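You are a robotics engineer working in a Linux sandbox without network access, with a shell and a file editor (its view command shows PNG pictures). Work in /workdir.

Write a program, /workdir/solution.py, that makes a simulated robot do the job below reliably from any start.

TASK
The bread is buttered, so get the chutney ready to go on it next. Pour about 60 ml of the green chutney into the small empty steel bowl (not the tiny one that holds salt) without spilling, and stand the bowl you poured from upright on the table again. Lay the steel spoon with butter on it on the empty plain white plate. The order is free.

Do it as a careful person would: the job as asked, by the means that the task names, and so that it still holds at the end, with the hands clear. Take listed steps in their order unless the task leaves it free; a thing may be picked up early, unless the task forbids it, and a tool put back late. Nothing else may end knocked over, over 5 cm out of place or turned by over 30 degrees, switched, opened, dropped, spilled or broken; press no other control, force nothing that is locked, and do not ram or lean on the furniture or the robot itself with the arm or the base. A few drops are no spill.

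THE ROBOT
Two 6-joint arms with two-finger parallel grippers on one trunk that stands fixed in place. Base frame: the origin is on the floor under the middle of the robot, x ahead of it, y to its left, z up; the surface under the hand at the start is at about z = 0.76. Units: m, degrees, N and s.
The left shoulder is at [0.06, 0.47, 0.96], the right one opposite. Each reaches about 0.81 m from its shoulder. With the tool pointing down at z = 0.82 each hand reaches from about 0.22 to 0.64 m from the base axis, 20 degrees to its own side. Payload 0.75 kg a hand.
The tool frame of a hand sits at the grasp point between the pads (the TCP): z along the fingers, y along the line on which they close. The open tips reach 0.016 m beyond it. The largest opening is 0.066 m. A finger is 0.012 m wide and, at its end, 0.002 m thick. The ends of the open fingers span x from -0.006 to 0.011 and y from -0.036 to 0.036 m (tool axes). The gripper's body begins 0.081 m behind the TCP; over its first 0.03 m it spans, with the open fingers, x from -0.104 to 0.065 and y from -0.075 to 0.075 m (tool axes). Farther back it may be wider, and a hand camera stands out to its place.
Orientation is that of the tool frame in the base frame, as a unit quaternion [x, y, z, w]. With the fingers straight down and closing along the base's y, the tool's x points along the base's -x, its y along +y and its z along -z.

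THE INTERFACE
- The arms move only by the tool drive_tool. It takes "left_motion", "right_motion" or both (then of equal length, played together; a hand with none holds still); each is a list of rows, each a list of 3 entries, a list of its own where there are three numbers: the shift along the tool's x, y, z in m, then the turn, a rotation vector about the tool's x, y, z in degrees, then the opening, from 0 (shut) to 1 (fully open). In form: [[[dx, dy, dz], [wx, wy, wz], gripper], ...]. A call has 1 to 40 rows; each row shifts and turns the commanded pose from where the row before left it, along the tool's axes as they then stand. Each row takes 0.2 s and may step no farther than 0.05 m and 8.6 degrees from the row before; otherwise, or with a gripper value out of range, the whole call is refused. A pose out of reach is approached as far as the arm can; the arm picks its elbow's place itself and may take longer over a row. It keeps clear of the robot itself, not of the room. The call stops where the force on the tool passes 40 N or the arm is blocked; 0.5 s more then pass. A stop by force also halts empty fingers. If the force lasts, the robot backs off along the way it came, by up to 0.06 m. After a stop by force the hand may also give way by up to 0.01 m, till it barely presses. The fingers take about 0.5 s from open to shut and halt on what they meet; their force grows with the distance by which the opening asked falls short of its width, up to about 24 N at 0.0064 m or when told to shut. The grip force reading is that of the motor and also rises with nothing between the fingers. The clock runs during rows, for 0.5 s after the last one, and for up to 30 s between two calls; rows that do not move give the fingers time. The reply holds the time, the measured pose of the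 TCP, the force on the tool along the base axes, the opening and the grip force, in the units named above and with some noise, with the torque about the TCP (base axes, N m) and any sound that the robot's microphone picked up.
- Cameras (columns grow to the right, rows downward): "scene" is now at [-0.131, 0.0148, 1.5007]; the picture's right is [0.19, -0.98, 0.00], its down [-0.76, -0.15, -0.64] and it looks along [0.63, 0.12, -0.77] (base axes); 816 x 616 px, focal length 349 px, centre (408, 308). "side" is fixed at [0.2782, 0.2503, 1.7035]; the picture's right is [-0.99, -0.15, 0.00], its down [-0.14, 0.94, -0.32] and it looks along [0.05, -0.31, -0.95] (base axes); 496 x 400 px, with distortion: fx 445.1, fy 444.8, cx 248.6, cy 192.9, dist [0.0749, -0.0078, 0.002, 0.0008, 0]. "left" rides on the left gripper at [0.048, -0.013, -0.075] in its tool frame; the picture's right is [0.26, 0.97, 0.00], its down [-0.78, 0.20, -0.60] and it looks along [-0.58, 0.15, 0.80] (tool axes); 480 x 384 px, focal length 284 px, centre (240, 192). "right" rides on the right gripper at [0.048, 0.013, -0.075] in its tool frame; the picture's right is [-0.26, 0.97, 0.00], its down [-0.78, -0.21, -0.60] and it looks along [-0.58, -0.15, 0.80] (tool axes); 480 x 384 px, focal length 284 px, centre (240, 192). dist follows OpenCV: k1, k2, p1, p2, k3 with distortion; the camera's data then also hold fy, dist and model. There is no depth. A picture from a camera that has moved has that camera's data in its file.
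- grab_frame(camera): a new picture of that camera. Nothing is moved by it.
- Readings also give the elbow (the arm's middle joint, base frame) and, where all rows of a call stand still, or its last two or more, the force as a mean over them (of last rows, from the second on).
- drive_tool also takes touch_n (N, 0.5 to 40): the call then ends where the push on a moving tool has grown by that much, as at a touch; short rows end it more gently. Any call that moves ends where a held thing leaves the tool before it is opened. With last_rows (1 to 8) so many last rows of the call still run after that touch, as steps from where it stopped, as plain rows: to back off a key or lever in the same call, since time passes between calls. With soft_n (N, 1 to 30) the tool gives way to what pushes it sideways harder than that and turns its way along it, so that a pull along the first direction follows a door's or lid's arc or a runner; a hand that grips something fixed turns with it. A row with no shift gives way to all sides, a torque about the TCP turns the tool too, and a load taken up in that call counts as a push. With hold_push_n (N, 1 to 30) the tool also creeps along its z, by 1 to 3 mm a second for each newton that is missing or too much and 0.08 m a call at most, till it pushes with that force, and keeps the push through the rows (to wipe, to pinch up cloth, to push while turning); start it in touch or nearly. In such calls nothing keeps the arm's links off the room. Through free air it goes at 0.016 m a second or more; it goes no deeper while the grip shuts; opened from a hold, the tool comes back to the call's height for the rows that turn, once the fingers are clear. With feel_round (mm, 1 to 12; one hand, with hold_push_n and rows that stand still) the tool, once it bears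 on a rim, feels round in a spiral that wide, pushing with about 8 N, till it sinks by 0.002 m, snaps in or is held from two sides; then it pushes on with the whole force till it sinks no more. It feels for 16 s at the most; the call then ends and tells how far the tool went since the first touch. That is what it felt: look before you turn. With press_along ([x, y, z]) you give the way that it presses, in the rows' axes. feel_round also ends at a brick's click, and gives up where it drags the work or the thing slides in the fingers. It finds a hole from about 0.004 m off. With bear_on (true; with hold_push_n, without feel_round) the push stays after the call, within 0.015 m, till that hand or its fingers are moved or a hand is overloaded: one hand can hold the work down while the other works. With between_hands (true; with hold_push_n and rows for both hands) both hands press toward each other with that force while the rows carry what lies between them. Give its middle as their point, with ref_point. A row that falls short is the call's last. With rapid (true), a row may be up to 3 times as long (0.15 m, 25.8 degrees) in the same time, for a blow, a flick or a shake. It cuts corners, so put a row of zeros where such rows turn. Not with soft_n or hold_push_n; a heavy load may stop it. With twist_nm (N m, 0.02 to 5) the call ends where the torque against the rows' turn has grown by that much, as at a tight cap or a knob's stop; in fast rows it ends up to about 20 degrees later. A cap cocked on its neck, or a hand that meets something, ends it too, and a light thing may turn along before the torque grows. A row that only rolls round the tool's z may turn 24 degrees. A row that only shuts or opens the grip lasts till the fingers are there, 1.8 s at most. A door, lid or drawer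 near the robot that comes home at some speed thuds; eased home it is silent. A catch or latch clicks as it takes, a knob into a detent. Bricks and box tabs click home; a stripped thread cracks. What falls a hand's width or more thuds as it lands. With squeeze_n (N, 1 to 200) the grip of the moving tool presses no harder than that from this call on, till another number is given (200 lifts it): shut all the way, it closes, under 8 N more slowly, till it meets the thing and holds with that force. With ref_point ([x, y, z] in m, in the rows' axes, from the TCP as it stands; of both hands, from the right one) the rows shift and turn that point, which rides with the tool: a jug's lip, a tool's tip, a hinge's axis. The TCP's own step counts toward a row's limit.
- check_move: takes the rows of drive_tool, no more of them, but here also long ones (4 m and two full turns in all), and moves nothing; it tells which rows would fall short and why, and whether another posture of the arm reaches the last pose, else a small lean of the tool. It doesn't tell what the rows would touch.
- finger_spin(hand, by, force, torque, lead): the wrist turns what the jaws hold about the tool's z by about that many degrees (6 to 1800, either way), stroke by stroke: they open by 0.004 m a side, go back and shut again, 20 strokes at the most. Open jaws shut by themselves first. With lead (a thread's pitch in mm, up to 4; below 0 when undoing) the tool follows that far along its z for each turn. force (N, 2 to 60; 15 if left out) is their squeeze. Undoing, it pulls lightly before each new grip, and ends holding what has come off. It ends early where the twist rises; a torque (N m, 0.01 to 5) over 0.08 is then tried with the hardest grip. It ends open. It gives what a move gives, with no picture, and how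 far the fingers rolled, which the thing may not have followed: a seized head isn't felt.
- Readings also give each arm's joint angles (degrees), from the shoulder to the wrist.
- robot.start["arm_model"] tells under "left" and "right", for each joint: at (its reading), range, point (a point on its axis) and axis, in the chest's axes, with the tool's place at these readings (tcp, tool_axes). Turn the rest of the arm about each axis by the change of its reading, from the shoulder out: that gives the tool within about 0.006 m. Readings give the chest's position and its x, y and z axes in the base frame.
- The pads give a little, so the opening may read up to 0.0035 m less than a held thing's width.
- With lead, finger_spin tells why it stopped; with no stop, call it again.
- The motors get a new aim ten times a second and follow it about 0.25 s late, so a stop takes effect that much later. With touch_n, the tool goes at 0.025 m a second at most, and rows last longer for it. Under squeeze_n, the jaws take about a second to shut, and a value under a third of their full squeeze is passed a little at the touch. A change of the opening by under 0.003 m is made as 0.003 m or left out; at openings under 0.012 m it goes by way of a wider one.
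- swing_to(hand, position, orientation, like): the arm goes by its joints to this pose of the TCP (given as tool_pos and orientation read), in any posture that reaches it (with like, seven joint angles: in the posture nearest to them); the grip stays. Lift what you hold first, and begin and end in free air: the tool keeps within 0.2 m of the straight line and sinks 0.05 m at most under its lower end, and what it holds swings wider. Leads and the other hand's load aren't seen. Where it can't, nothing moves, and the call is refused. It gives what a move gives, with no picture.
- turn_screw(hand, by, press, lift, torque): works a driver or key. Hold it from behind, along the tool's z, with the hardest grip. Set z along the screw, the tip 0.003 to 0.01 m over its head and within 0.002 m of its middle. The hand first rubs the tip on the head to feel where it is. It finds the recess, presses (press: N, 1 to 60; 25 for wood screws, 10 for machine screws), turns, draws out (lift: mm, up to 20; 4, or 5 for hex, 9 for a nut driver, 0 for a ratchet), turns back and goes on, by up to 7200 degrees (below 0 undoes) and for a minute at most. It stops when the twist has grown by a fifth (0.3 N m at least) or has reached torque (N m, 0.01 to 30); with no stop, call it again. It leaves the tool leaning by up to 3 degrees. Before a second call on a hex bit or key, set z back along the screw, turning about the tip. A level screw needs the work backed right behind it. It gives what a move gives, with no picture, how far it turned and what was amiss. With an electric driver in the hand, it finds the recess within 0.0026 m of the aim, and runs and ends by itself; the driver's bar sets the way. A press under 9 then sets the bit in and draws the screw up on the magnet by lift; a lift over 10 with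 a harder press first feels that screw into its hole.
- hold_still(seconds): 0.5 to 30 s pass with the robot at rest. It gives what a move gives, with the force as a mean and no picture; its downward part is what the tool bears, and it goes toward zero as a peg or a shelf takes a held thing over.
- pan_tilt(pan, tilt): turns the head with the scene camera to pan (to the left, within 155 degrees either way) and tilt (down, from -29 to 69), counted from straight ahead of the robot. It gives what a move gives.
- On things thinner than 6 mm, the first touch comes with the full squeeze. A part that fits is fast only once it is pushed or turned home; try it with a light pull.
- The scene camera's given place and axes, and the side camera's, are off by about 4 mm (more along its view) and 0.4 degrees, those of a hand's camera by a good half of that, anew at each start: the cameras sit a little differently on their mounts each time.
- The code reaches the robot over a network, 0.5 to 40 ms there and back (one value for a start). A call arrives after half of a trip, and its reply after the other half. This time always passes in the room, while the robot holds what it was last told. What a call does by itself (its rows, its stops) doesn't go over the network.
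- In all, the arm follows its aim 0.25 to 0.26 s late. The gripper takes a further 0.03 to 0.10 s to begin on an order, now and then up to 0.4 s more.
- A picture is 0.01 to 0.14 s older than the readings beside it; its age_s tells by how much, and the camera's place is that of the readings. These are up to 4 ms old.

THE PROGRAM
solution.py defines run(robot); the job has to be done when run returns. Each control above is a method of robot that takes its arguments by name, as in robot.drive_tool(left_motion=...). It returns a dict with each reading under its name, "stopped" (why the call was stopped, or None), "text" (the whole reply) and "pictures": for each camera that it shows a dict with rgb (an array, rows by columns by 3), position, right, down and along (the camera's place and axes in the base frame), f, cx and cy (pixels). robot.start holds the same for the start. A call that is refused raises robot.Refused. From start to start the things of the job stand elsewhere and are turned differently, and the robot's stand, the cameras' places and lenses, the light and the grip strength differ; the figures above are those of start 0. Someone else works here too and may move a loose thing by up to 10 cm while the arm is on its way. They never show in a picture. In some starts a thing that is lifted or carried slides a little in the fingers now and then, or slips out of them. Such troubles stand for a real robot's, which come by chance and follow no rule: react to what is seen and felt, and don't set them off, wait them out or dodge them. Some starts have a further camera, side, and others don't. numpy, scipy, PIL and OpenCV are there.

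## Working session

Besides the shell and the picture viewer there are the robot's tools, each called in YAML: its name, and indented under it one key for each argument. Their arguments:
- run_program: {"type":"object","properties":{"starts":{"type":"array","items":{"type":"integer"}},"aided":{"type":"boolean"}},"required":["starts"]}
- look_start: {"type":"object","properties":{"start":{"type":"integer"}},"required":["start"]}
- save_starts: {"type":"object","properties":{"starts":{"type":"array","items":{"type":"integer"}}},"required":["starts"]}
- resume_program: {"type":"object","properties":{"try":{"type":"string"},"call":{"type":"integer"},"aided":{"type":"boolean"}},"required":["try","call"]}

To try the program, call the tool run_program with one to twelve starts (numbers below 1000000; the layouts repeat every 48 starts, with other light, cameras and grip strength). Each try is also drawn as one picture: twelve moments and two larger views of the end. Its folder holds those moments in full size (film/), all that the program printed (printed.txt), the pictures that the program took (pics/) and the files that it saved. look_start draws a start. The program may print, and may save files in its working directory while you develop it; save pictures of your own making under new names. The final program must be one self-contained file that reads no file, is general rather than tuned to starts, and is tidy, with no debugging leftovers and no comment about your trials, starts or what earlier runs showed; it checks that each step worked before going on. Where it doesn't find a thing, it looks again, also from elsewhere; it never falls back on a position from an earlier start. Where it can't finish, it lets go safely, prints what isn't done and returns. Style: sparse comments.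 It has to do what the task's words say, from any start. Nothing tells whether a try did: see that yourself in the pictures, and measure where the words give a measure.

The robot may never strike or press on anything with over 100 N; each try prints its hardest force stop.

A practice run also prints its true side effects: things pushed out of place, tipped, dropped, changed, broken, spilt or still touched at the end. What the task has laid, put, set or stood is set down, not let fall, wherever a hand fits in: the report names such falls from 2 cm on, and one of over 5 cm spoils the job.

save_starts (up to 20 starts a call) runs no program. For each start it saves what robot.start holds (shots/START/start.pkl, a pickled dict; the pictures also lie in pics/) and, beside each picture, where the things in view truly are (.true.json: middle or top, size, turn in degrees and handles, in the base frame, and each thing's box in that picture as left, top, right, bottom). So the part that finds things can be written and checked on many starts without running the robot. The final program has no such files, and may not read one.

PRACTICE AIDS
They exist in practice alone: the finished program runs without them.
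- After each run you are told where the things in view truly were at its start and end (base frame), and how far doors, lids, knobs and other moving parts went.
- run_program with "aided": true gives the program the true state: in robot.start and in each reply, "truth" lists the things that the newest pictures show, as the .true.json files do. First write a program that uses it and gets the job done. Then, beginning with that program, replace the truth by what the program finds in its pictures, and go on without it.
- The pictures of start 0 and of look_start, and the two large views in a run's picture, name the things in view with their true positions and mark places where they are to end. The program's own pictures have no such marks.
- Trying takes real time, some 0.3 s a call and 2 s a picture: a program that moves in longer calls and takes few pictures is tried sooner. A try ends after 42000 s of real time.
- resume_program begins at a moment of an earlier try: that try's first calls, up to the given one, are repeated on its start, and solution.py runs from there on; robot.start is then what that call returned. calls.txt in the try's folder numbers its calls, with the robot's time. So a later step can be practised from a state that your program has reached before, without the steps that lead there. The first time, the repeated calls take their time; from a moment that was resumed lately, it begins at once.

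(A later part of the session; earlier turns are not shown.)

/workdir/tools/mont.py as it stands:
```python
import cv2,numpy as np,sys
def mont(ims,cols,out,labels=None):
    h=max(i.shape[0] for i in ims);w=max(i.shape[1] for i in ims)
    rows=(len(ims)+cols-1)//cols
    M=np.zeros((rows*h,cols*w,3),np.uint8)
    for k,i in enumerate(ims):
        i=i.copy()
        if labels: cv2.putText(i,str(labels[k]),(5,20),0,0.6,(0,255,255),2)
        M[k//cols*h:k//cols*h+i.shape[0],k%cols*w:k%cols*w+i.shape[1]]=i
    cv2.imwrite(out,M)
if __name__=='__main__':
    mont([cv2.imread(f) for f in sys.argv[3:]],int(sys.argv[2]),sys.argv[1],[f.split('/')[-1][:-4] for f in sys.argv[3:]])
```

View /workdir/out/a.png

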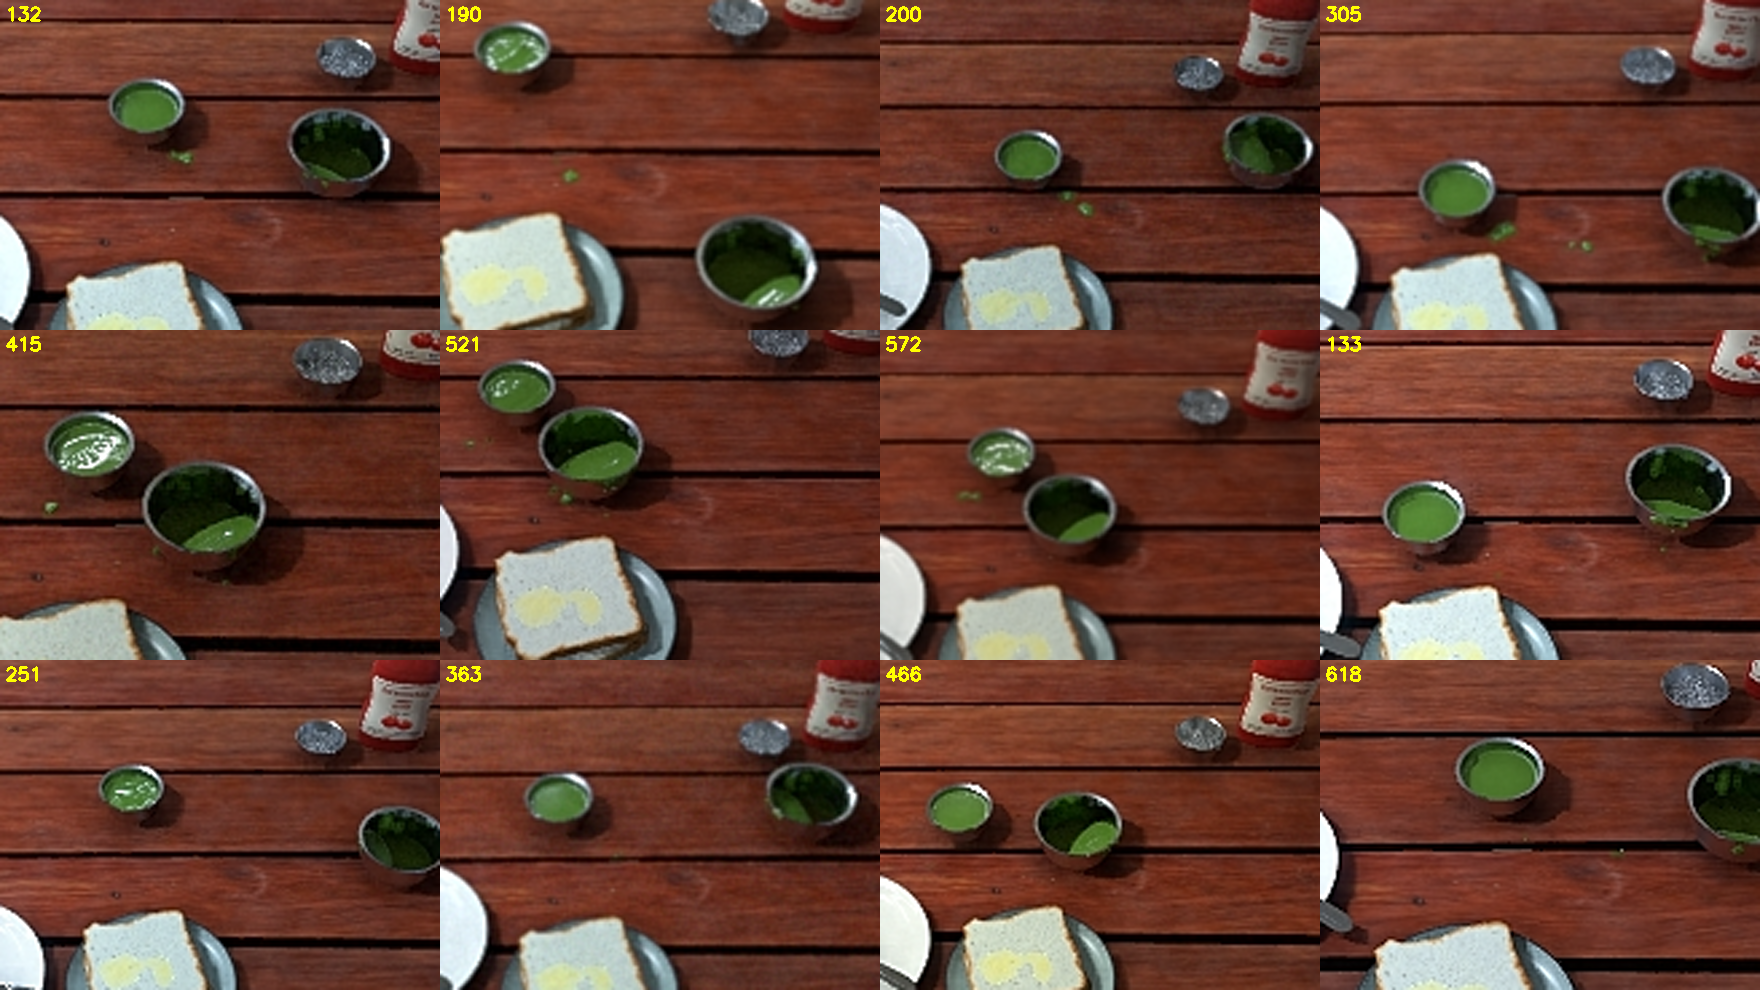

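View /workdir/runs/042_start190/film.png

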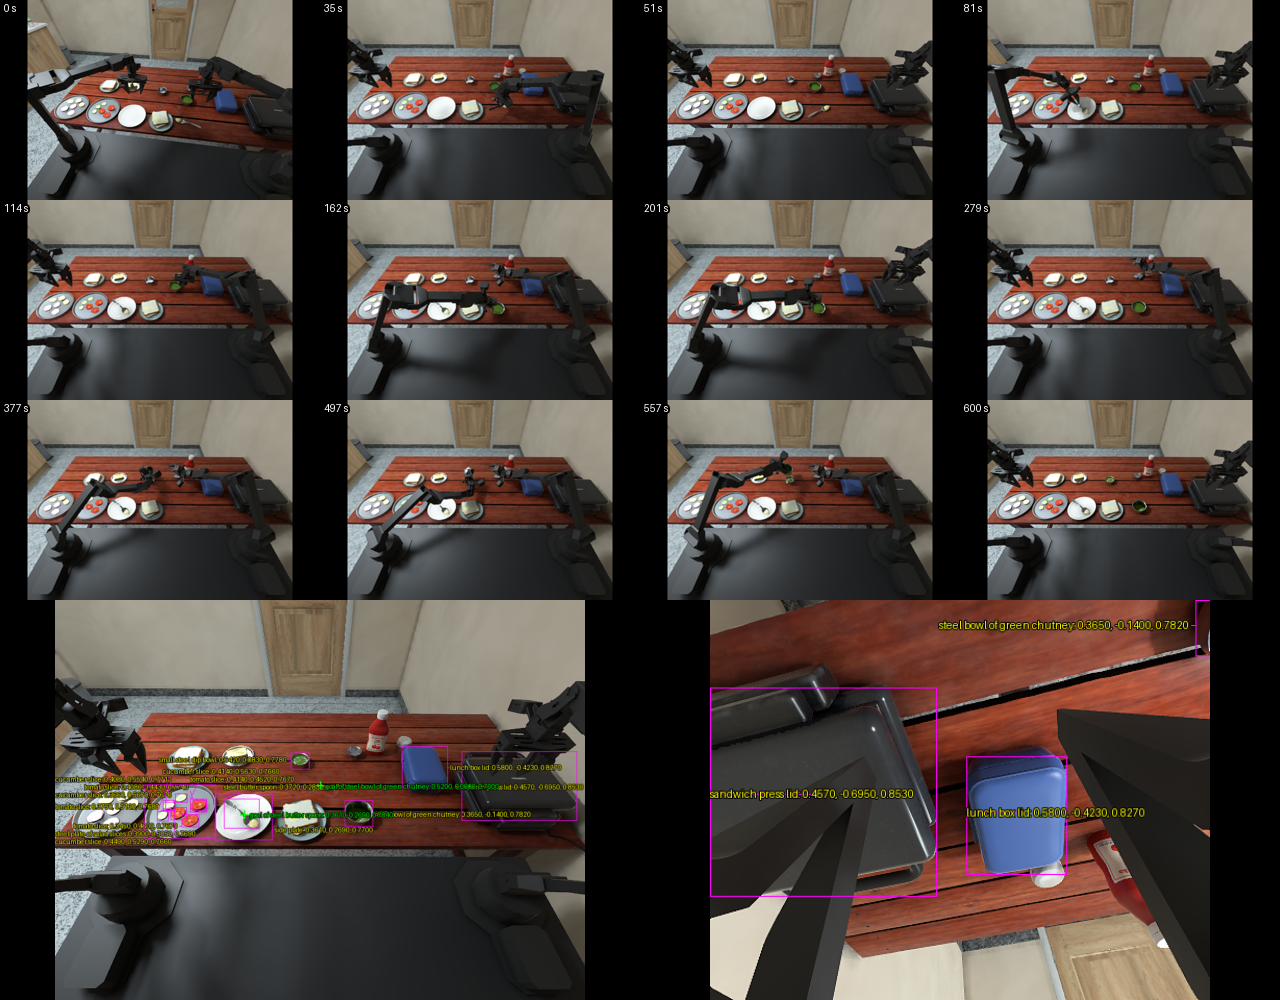

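```bash
cd /workdir && ls runs/042_start190/pics | grep png | tr '\n' ' '; echo; grep -n "print(" solution.py; sed -n '/^class Job/,$p' solution.py | wc -l
```

```text
000_left.png 000_right.png 000_scene.png 000_side.png 005_scene.png 008_scene.png 009_right.png 011_right.png 019_scene.png 029_scene.png 032_scene.png 033_left.png 035_left.png 043_scene.png 053_scene.png 055_scene.png 058_scene.png 059_right.png 061_right.png 064_right.png 067_right.png 069_right.png 071_right.png 073_right.png 076_right.png 086_scene.png 090_right.png 092_right.png 095_scene.png 096_left.png 098_left.png 103_left.png 105_left.png 106_right.png 109_left.png 111_left.png 113_left.png 115_left.png 117_left.png 129_scene.png 133_right.png 135_right.png 137_scene.png 138_left.png 140_left.png 144_left.png 146_left.png 155_scene.png 159_right.png 161_right.png 163_scene.png 164_left.png 166_left.png 170_left.png 172_left.png 173_right.png 175_left.png 177_left.png 179_left.png 182_left.png 184_left.png 186_left.png 188_left.png 190_right.png 192_right.png 194_right.png 196_right.png 200_right.png 203_right.png 206_right.png 209_right.png 213_right.png 216_right.png 219_right.png 222_right.png 225_right.png 229_right.png 232_right.png 235_right.png 238_right.png 241_right.png 245_right.png 248_right.png 251_right.png 254_right.png 257_right.png 260_right.png 263_right.png 266_right.png 270_right.png 273_right.png 278_right.png 281_right.png 284_right.png 287_right.png 290_right.png 293_right.png 296_right.png 300_right.png 303_right.png 306_right.png 309_right.png 312_right.png 315_right.png 318_right.png 321_right.png 324_right.png 328_right.png 331_right.png 334_right.png 337_right.png 340_right.png 343_right.png 346_right.png 349_right.png 353_right.png 358_right.png 362_right.png 366_right.png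 370_right.png 375_right.png 379_right.png 383_right.png 387_right.png 391_right.png 395_right.png 407_scene.png 
35:            print(setback)
1243:                print(setback)
1246:    print("Not done: " + "; ".join(steps) if steps else f"Done: about {job.poured:.0f} ml poured.")
140
```

```bash
cd /workdir && sed -n 20,45p solution.py; echo ...; sed -n '/^class Job/,$p' solution.py; grep -n "def lay_spoon\|class Spoon\|^def \|^class " solution.py | sed -n '40,100p'
```

```text
PLATE = SimpleNamespace(radius=0.0993, height=0.020)
# Both bowls' wall: share of the radius against share of the height below the rim.
WALL = ([0, 0.05, 0.2, 0.39, 0.45, 0.64, 0.83, 1], [0.95, 0.915, 0.907, 0.895, 0.885, 0.84, 0.763, 0.66])
WANTED_ML = 60.0


class Setback(Exception):
    """A step did not work; the scene has to be looked at again."""


def attempt(action, times=1):
    for _ in range(times):
        try:
            return action()
        except Setback as setback:
            print(setback)


# ---------------------------------------------------------------- geometry

def unit(v):
    return np.asarray(v, float) / np.linalg.norm(v)


def turn(axis, degrees):
    K, a = np.cross(np.eye(3), unit(axis)), np.radians(degrees)[..., None, None]
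...
class Job:
    def __init__(self, robot):
        self.robot, self.arms, self.scene = robot, [Arm(robot, hand) for hand in HANDS], None
        self.poured, self.filled, self.setbacks = 0.0, False, 0

    def other(self, arm):
        return self.arms[arm is self.arms[0]]

    def travel(self, arm, T):
        arm.travel(T, self.scene, self.other(arm))

    def park(self, waist=0):
        for arm in sorted(self.arms, key=lambda arm: -arm.pose()[2, 3]):
            arm.park(self.scene, self.other(arm), waist)

    def survey(self, *wanted):
        for waist in (0, -40):
            self.park(waist)
            for pan, tilt in HEAD_VIEWS:
                self.robot.pan_tilt(pan=pan, tilt=tilt)
                scene = Scene(snapshot(self.robot, "scene"), self.setbacks)
                if all(getattr(scene, name) is not None for name in wanted):
                    self.scene = scene
                    return scene
        raise Setback("not found: " + ", ".join(name for name in wanted if getattr(scene, name) is None))

    def check_places(self, *names):
        camera = snapshot(self.robot, "scene")
        for name in names:
            if getattr(self.scene, name) is not None and self.scene.vacated(name, camera):
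                raise Setback(f"the {name} has been moved")

    def spoon_step(self):
        """True if the spoon is seen to lie on the plate; else it is moved."""
        scene = self.survey("spoon", "plate")
        middle, bowl = place(scene.spoon, [[0, 0, 0], [0.056, 0, 0]])
        if apart(middle, scene.plate) < 0.068 and apart(bowl, scene.plate) < 0.08:
            return True
        plan = plan_spoon(self.arms, scene)
        if not plan:
            raise Setback("no hand reaches the spoon and the plate")
        arm, trail = plan.arm, plan.path @ plan.grasp
        self.reach_spoon(arm, plan.grasp)
        way = [*trail[::-1], shifted(arm.pose(), SPOON_LIFT * UP)]
        try:
            arm.grip(0)
            check_hold(arm, SPOON_WIDTHS, "spoon")
            arm.rise(SPOON_LIFT)
            check_hold(arm, SPOON_WIDTHS, "spoon")
            arm.trace(trail, 0.025, 6)
            check_hold(arm, SPOON_WIDTHS, "spoon")
            self.check_places("plate")
            way = trail[-1:]
        finally:
            set_down(arm, [*way, shifted(way[-1], (0.012 - SPOON_LIFT) * UP)], SPOON_WIDTHS)
        return False

    def reach_spoon(self, arm, grasp):
        spoon = self.scene.spoon
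        arm.opening = 0.65
        self.travel(arm, shifted(spoon @ grasp, SPOON_LIFT * UP))
        self.check_places("spoon", "plate", "source", "dip")
        for height in (0.03, 0.016):
            seen = spoon_near(arm.look(), spoon, self.scene.plate, 10, 0.14)
            if seen is None:
                raise Setback("the spoon is not where it was")
            aside = (place(seen, [grasp[:3, 3]]) - place(spoon, [grasp[:3, 3]]))[0] @ spoon[:3, 1]
            spoon = shifted(spoon, aside * spoon[:3, 1])
            arm.settle(shifted(spoon @ grasp, height * UP), 0.004)
        arm.touch_down()

    def chutney_step(self):
        """True if the chutney has been poured and its bowl is seen to stand; else it is poured or brought within reach."""
        scene = self.survey("source", "dip")
        if self.filled:
            return True
        plan = plan_chutney(self.arms, scene)
        if not plan:
            raise Setback("no hand can pour from where the bowls stand")
        arm, pour = plan.arm, self.post_lookout(plan) if plan.eye else None
        start = self.reach_bowl(arm, plan.start, plan.grasp)
        fading = np.linspace(1, 0, len(plan.path))[:, None]
        trail = shifted(plan.path, fading * (start - plan.start)[:3, 3]) @ plan.grasp
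        way, hold = shifted(trail, fading * step_aside(arm, scene, plan.start, plan.grasp))[::-1], None
        try:
            arm.grip(0)
            hold = Hold(arm)
            arm.trace(trail[:1], 0.006)
            hold.check()
            if pour:
                pour.look()
            for stretch in np.array_split(trail[1:], 1 + len(trail) // 6):
                arm.trace(stretch)
                hold.check()
            if pour:
                pour.run()
            else:
                way = trail
        finally:
            if pour:
                self.poured, self.filled = pour.level, pour.enough()
            # A bowl that has slid hangs lower, and pressing on its rim would tip it.
            low = frame(at_height(way[-1][:3, 3], (start @ plan.grasp)[2, 3] + 0.009), way[-1][:3, :3])
            set_down(arm, [*way, low], RIM_WIDTHS, press=hold and hold.firm())
        if pour:
            plan.eye.rise(0.04)
        return False

    def post_lookout(self, plan):
        eye, dip = plan.eye, self.scene.dip
        self.travel(eye, shifted(plan.lookout, 0.04 * UP))
        eye.trace([plan.lookout])
        eye.trace([shifted(plan.lookout, standing_bowl(eye, DIP, dip) - dip)])
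        return Pour(plan, dip, dip - standing_bowl(eye, DIP, dip), self.poured)

    def reach_bowl(self, arm, start, grasp):
        arm.opening = 0.55
        self.travel(arm, withdrawn(start @ grasp, BOWL_HOVER))
        self.check_places("source", "dip", "plate")
        for height in (0.035, 0):
            start = frame(standing_bowl(arm, SOURCE, start[:3, 3]), start[:3, :3])
            arm.settle(withdrawn(start @ grasp, height), 0.0025 if height == 0 else 0.006, 0.008)
        return start


def run(robot):
    job = Job(robot)
    steps = {"the spoon is not on the plate": job.spoon_step, "the chutney is not poured": job.chutney_step}
    for undone, step in list(steps.items()):
        job.setbacks = 0
        for _ in range(TRIES):
            try:
                if step():
                    del steps[undone]
                    break
            except Setback as setback:
                print(setback)
                job.setbacks += 1
    attempt(job.park, 3)
    print("Not done: " + "; ".join(steps) if steps else f"Done: about {job.poured:.0f} ml poured.")
508:def spacing(balls, others):
516:def snapshot(robot, name):
520:def burden(q):
527:class Arm(Kinematics):
681:def merit(arm, scene, poses, rounds):
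689:def merit_from_above(arm, scene, poses, rounds, height):
693:def ranked(scores, n):
699:def best_of(plans):
703:def spoon_grasps():
714:def rests_on_plate(arm, scene):
725:def spoon_handling(arm, scene, rests):
730:def spoon_carry(arm, scene, grasp, rest):
741:def plan_spoon_move(arm, scene, rests, costs):
755:def plan_spoon_relay(giver, taker, scene):
768:def plan_spoon(arms, scene):
773:def rim_grasps():
786:def bowl_balls(poses):
790:def joined(*sets):
794:def pouring(arm, dip, direction, tilt):
802:def carry_path(arm, scene, grasp, start, end):
814:def step_aside(arm, scene, start, grasp):
822:def picking(arm, scene, source, directions):
830:def lookouts(arm, scene):
846:def pouring_balls(arm, grasp, bowl):
852:def watching(eye, poses, arm, grasp, dip, direction, carried):
871:def pour_scores(arm, scene, directions):
882:def plan_pour(arm, eye, scene, source):
903:def plan_bowl_relay(giver, taker, scene):
930:def plan_chutney(arms, scene):
948:def holds(arm, widths):
952:def check_hold(arm, widths, thing):
957:def set_down(arm, way, widths, press=True):
972:def standing_bowl(arm, bowl, expected):
983:def lowest_point(bowl):
987:class Hold:
1003:class Pour:
1107:class Job:
1232:def run(robot):
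```

```bash
cd /workdir && sed -n 8,50p runs/042_start190/calls.txt | tr '\n' ';'
```

```text
8 21.8 s drive_tool;9 21.8 s grab_frame;10 22.9 s drive_tool;11 26.2 s drive_tool;12 27.2 s drive_tool;13 29.1 s drive_tool;14 35.3 s drive_tool;15 35.3 s grab_frame;16 36.7 s drive_tool;17 37.4 s drive_tool;18 40.8 s drive_tool;19 42.6 s drive_tool;20 44.9 s drive_tool;21 49.7 s drive_tool;22 50.7 s pan_tilt;23 50.7 s grab_frame;24 59.5 s drive_tool;25 59.5 s grab_frame;26 59.6 s grab_frame;27 60.9 s drive_tool;28 60.9 s grab_frame;29 62.0 s drive_tool;30 65.3 s drive_tool;31 66.8 s drive_tool;32 68.8 s drive_tool;33 75.1 s drive_tool;34 75.1 s grab_frame;35 76.5 s drive_tool;36 77.3 s drive_tool;37 80.6 s drive_tool;38 81.5 s drive_tool;39 83.9 s drive_tool;40 89.5 s drive_tool;41 90.5 s pan_tilt;42 90.5 s grab_frame;43 93.4 s pan_tilt;44 93.4 s grab_frame;45 107.6 s drive_tool;46 107.6 s grab_frame;47 107.7 s grab_frame;48 109.5 s drive_tool;49 109.5 s grab_frame;50 111.5 s drive_tool;
```

```bash
cd /workdir && sed -n 794,812p solution.py; sed -n 945,1106p solution.py; grep -n -E "^(NEARLY|ENOUGH|TRIES|LIP|BOWL_|SPOON_|RIM_|SOURCE|DIP|TILT|POUR|STEEP|FIRST)" solution.py
```

```text
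def pouring(arm, dip, direction, tilt):
    """The pose of the chutney bowl with its lip over the other bowl. Until it can flow it stays nearer to the arm."""
    R = yaw(direction) @ nod(tilt)
    lip = (dip + LIP_AHEAD * heading(direction) + np.multiply.outer(np.interp(tilt, *LIP_HEIGHT), UP)
           + np.multiply.outer(np.interp(tilt, *LIP_SHORT), unit((arm.shoulder - dip) * FLAT)))
    return frame(lip - SOURCE.radius * R[..., 0], R)


def carry_path(arm, scene, grasp, start, end):
    """Poses of the upright bowl, just over the table where that is bare, with a score."""
    path = np.concatenate([start[None], line(start, end, 0.01, 4)])
    crowded = scene.bare(path[:, :3, 3], scene.rounds("source")) < SOURCE.radius + 0.03
    way = np.linalg.norm((path[:, None, :3, 3] - path[crowded, :3, 3]) * FLAT, axis=-1).min(1, initial=1)
    path[:, 2, 3] = TABLE + SOURCE.height + np.clip(CARRY_HIGH - 2 * way, CARRY_LOW, None)
    score = merit(arm, scene, path @ grasp, scene.rounds("source")).min()
    if not np.isfinite(score) or scene.room(*bowl_balls(path), scene.rounds("source")).min() < 0.008:
        return None, -np.inf
    return path, score / 2 - (3 + 5 * crowded.mean()) * apart(start[:3, 3], end[:3, 3])

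TRIES, DRAINING_LOOKS = 12, 10


def holds(arm, widths):
    return widths[0] < arm.width() < widths[1]


def check_hold(arm, widths, thing):
    if not holds(arm, widths):
        raise Setback(f"the {thing} is not in the {arm.hand} hand")


def set_down(arm, way, widths, press=True):
    """Takes what the hand holds along the way to its end, lowers it till it stands, and lets go."""
    def carry():
        if holds(arm, widths):
            nearest = np.argmin([np.dot(gap(arm.pose(), T), (1, 0.002)) for T in way])
            arm.trace(way[min(nearest + 1, len(way) - 1):])
            arm.settle(way[-1], 0.005)

    attempt(carry, 3)
    if press and holds(arm, widths):
        attempt(arm.touch_down)
    arm.grip(0.5)
    arm.trace([shifted(withdrawn(arm.pose(), 0.02), 0.01 * UP), shifted(withdrawn(arm.pose(), 0.03), 0.04 * UP)], 0.008)


def standing_bowl(arm, bowl, expected):
    """Where the hand's camera sees the bowl, which has to be about where it was."""
    for _ in range(2):
        camera = arm.look()
        centre, normal, share = fit_rim(camera, bowl, expected)
        leeway = 0.03 + 0.15 * np.linalg.norm(expected - camera.position)
        if share > 0.3 and normal[2] > 0.98 and np.linalg.norm(centre - expected) < leeway:
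            return arm.level_by(centre, normal)
    raise Setback("a bowl is not where it was")


def lowest_point(bowl):
    return bowl[:3, 3] - SOURCE.radius * unit(UP - bowl[:3, 2] * bowl[2, 2])


class Hold:
    """How the chutney bowl sits in the fingers, as they feel it and as their camera sees it."""

    def __init__(self, arm):
        check_hold(arm, RIM_WIDTHS, "chutney bowl")
        self.arm, self.width, self.patch, self.shift = arm, arm.width(), green_patch(arm.look()), 0.0

    def firm(self):
        return abs(self.arm.width() - self.width) <= SLID_WIDTH and self.shift <= SLID_PIXELS

    def check(self):
        self.shift = patch_shift(self.patch, green_patch(self.arm.look()))
        if not self.firm():
            raise Setback("the chutney bowl has slid in the fingers")


class Pour:
    """One hand tilts the chutney bowl while the other hand's camera guides its lip and gauges the level."""

    def __init__(self, plan, dip, shift, level):
        self.plan, self.arm, self.grasp = plan, plan.arm, plan.grasp
        self.dip, self.shift, self.level = dip, shift, level
        self.tilt, self.width, self.draining = 0.0, 0.0, 0

    def enough(self):
        return self.level >= (ENOUGH_ML if self.draining < DRAINING_LOOKS else LEAST_ML)

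    def held(self):
        return self.arm.pose() @ np.linalg.inv(self.grasp)

    def wanted(self, tilt):
        return pouring(self.arm, self.dip, self.plan.direction, tilt)

    def slid(self):
        return abs(self.arm.width() - self.width) > SLID_WIDTH

    def tilt_to(self, tilt, degrees):
        tilts = np.linspace(self.tilt, tilt, max(2, int(abs(tilt - self.tilt) / degrees) + 1))[1:]
        self.arm.trace(self.wanted(tilts) @ self.grasp)
        self.tilt = tilt

    def look(self):
        check_hold(self.arm, RIM_WIDTHS, "chutney bowl")
        camera = self.plan.eye.look()
        camera.position += self.shift
        centre, _, share = fit_rim(camera, DIP, self.dip, search=8)
        if share < 0.2 or np.linalg.norm(camera.pixels(centre) - camera.pixels(self.dip)) > 5:
            raise Setback("the empty bowl is not where it was")
        # The watching arm creeps a little.
        camera.position = self.dip - unit(centre - camera.position) * np.linalg.norm(self.dip - camera.position)
        return camera

    def sight(self, tilt, farthest):
        """Finds how the bowl truly hangs at this tilt. True if that is as it was thought."""
        self.tilt_to(tilt, 2)
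        slid, held, self.width = self.slid(), self.held(), self.arm.width()
        centre, normal, share = fit_rim(self.look(), SOURCE, held[:3, 3], held[:3, 2], lifted=True)
        seen = frame(centre, between(held[:3, 2], normal) @ held[:3, :3])
        far, angle = gap(held, seen)
        if share < 0.38 or far > farthest or angle > 30:
            if slid:
                raise Setback("the chutney bowl has swung in the fingers")
            return False
        self.grasp = np.linalg.inv(seen) @ self.arm.pose()
        return far < 0.006 and angle < 4

    def aim(self):
        self.sight(FIRST_LOOK, 0.07)
        if not any(self.sight(AIMED, 0.07) for _ in range(4)):
            raise Setback("the lip of the chutney bowl could not be brought over the other bowl")
        if not self.level:
            self.sight(LAST_LOOK, 0.012)

    def gauge(self):
        level = poured_ml(self.look(), self.dip, pouring_balls(self.arm, self.grasp, self.held()))
        if level is not None:
            self.level = level
        return level is not None

    def fill(self, tilt, goal):
        """Tilts on in small steps till the goal is reached, the level is lost from sight, the bowl slides or is drained."""
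        blind = 0
        while self.draining < DRAINING_LOOKS:
            before = self.level
            if tilt > self.plan.steepest:
                self.draining += 1
                self.tilt_to(self.plan.steepest - 8, 4)
            self.tilt_to(min(tilt, self.plan.steepest), 4 if self.draining else 1)
            if self.slid():
                break
            self.arm.wait(2.5 if self.level < 36 or self.draining else 1.2)
            blind = 0 if self.gauge() else blind + 1
            if self.level >= goal or blind > 2 or self.slid():
                break
            aside = apart(lowest_point(self.held()), lowest_point(self.wanted(self.tilt)))
            running = self.level > max(before + 3.5, 20)
            tilt += 0.3 if running or aside > 0.007 else float(np.interp(self.level, (20, 40), (3, 1.2)))
        return self.tilt

    def run(self):
        self.width = self.arm.width()
        try:
            self.aim()
            tilt = LAST_LOOK + 3
            for _ in range(5):
                tilt = self.fill(tilt, max(NEARLY_ML, self.level + 3))
                self.tilt_to(AIMED, 2)
                self.arm.wait(8)
                self.gauge()
                if self.enough() or self.draining >= DRAINING_LOOKS:
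                    return
                if self.slid():
                    self.aim()
                    tilt -= 10
                tilt = max(tilt - 6, LAST_LOOK + 3)
        finally:
            if holds(self.arm, RIM_WIDTHS):
                self.tilt_to(0, 2)


18:SOURCE = SimpleNamespace(radius=0.0495, height=0.044, floor=0.038)
19:DIP = SimpleNamespace(radius=0.0388, height=0.036, floor=0.030)
208:SPOON_OUTLINE = ([-0.092, -0.085, -0.07, -0.04, -0.01, 0.015, 0.024, 0.035, 0.05, 0.065, 0.08, 0.092],
210:SPOON_HEIGHT, BUTTER_AT, PLATE_WELL = 0.009, 0.07, 0.009
666:SPOON_LIFT = 0.055
667:SPOON_POINTS = [[-0.085, 0, 0], [-0.05, 0, 0], [-0.02, -0.018, 0], [-0.02, 0.018, 0], [0.02, 0, 0], [0.055, 0, 0], [0.08, 0, 0]]
671:LIP_HEIGHT = ([0, 24, 36, 48, 60, 72], [0.075, 0.064, 0.047, 0.035, 0.029, 0.027])
672:FIRST_LOOK, AIMED, LAST_LOOK = 25, 33, 45
673:LIP_SHORT = ([0, FIRST_LOOK, AIMED], [0.07, 0.012, 0])
675:LIP_AHEAD, STEEP = 0.003, np.array([88, 96, 104, 112])
676:BOWL_BALLS = (np.vstack([0.028 * heading(np.arange(8) * 45) - 0.022 * UP, 0.042 * heading(np.arange(14) * 360 / 14) - 0.008 * UP]),
941:SPOON_WIDTHS, RIM_WIDTHS = (0.0048, 0.022), (0.0018, 0.011)
943:NEARLY_ML, ENOUGH_ML, LEAST_ML = WANTED_ML - 8, WANTED_ML - 3, WANTED_ML - 12
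945:TRIES, DRAINING_LOOKS = 12, 10
```

```bash
cd /workdir && python - <<'E'
import glob,cv2,numpy as np,sys,os
sys.path.insert(0,'tools')
from mont import mont
tiles=[];names=[]
for s in [132,200,305,572]:
    d=f'runs/042_start{s}'
    fs=[f for f in sorted(glob.glob(d+'/pics/*.png')) if 'scene' not in f and 'side' not in f][-5:]
    im=cv2.imread(fs[-1]).astype(int)
    g=(im[...,1]-im[...,2]>15)&(im[...,1]-im[...,0]>25)
    ys,xs=np.nonzero(g);cy,cx=int(np.median(ys)),int(np.median(xs))
    for f in fs:
        im=cv2.copyMakeBorder(cv2.imread(f),100,100,100,100,cv2.BORDER_CONSTANT)
        tiles.append(cv2.resize(im[cy+100-85:cy+100+85,cx+100-95:cx+100+95],(323,289),interpolation=cv2.INTER_CUBIC));names.append(f'{s} '+os.path.basename(f))
mont(tiles,5,'out/a.png',names)
E
```

```text
(no output)
```

View /workdir/out/a.png

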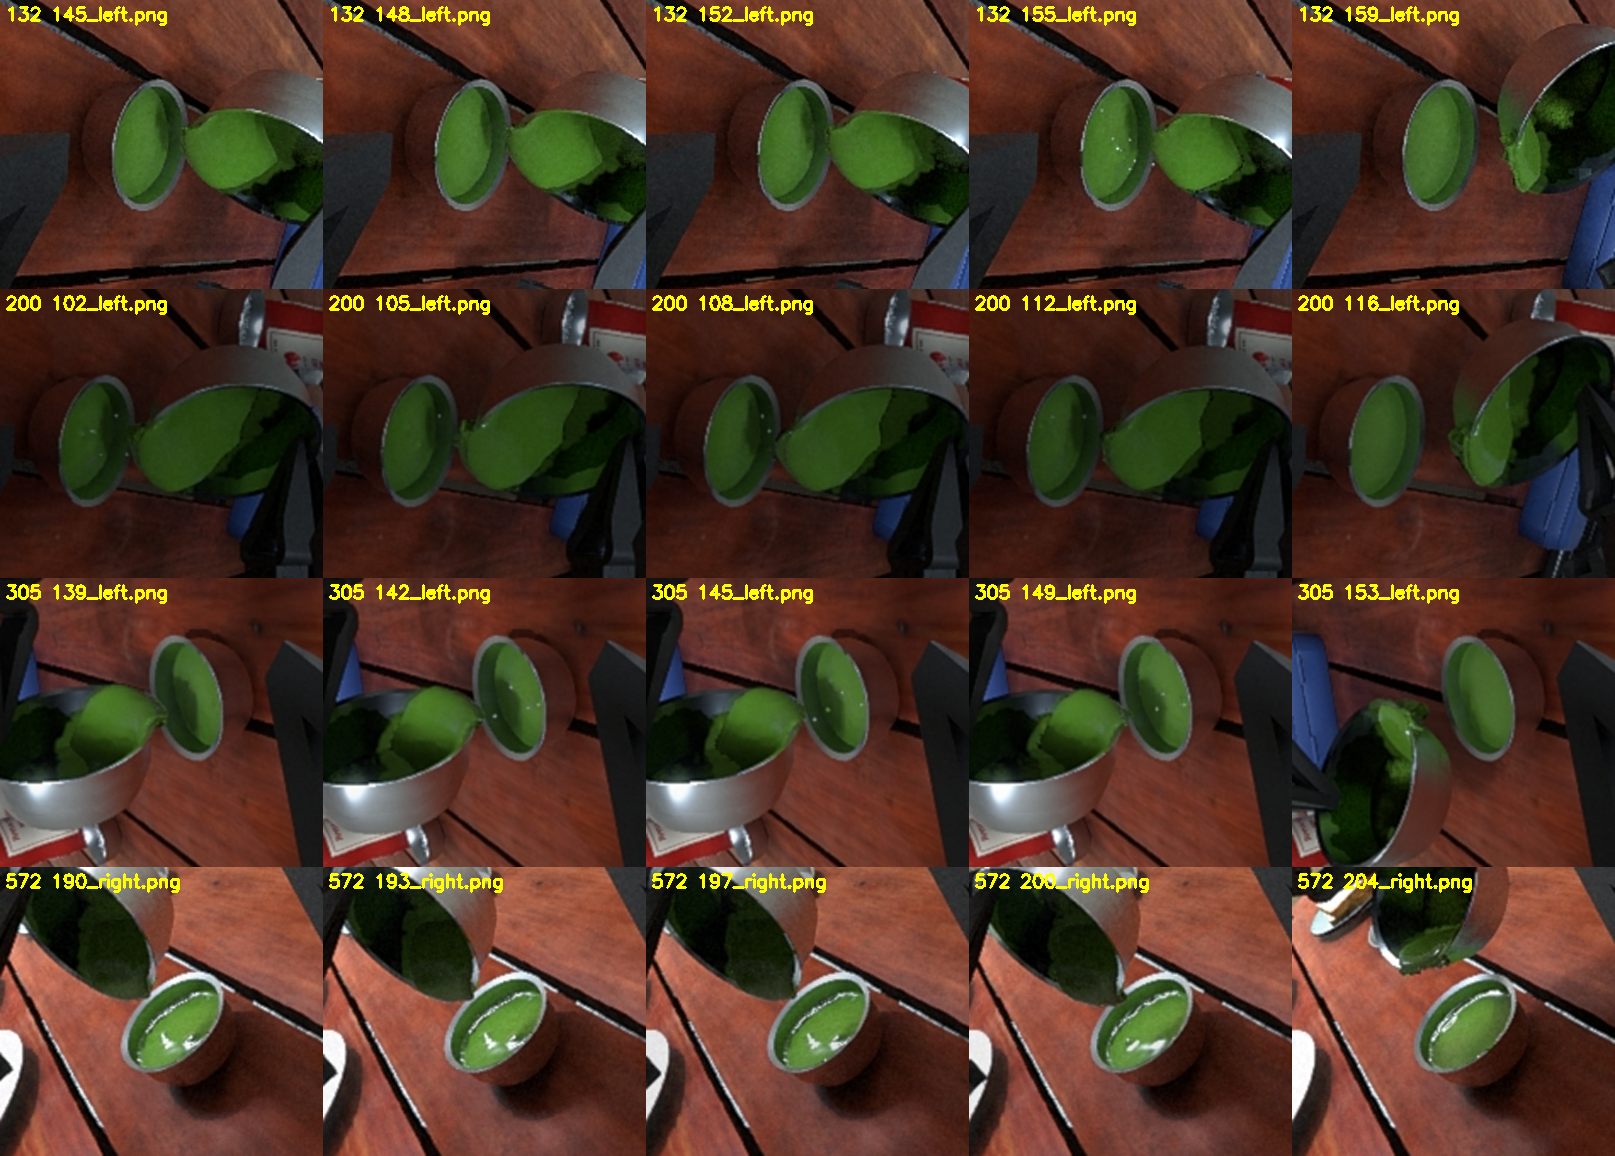

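```bash
cd /workdir && md5sum solution.py runs/041_start*/solution.py runs/042_start*/solution.py | awk '{print $1}' | sort | uniq -c && python -m py_compile solution.py && grep -n -E "open\(|imread|imwrite|pickle|truth|#D" solution.py; rm -rf __pycache__
```

```text
     15 dc41d166d957b3e363f5f2302046c19c
```

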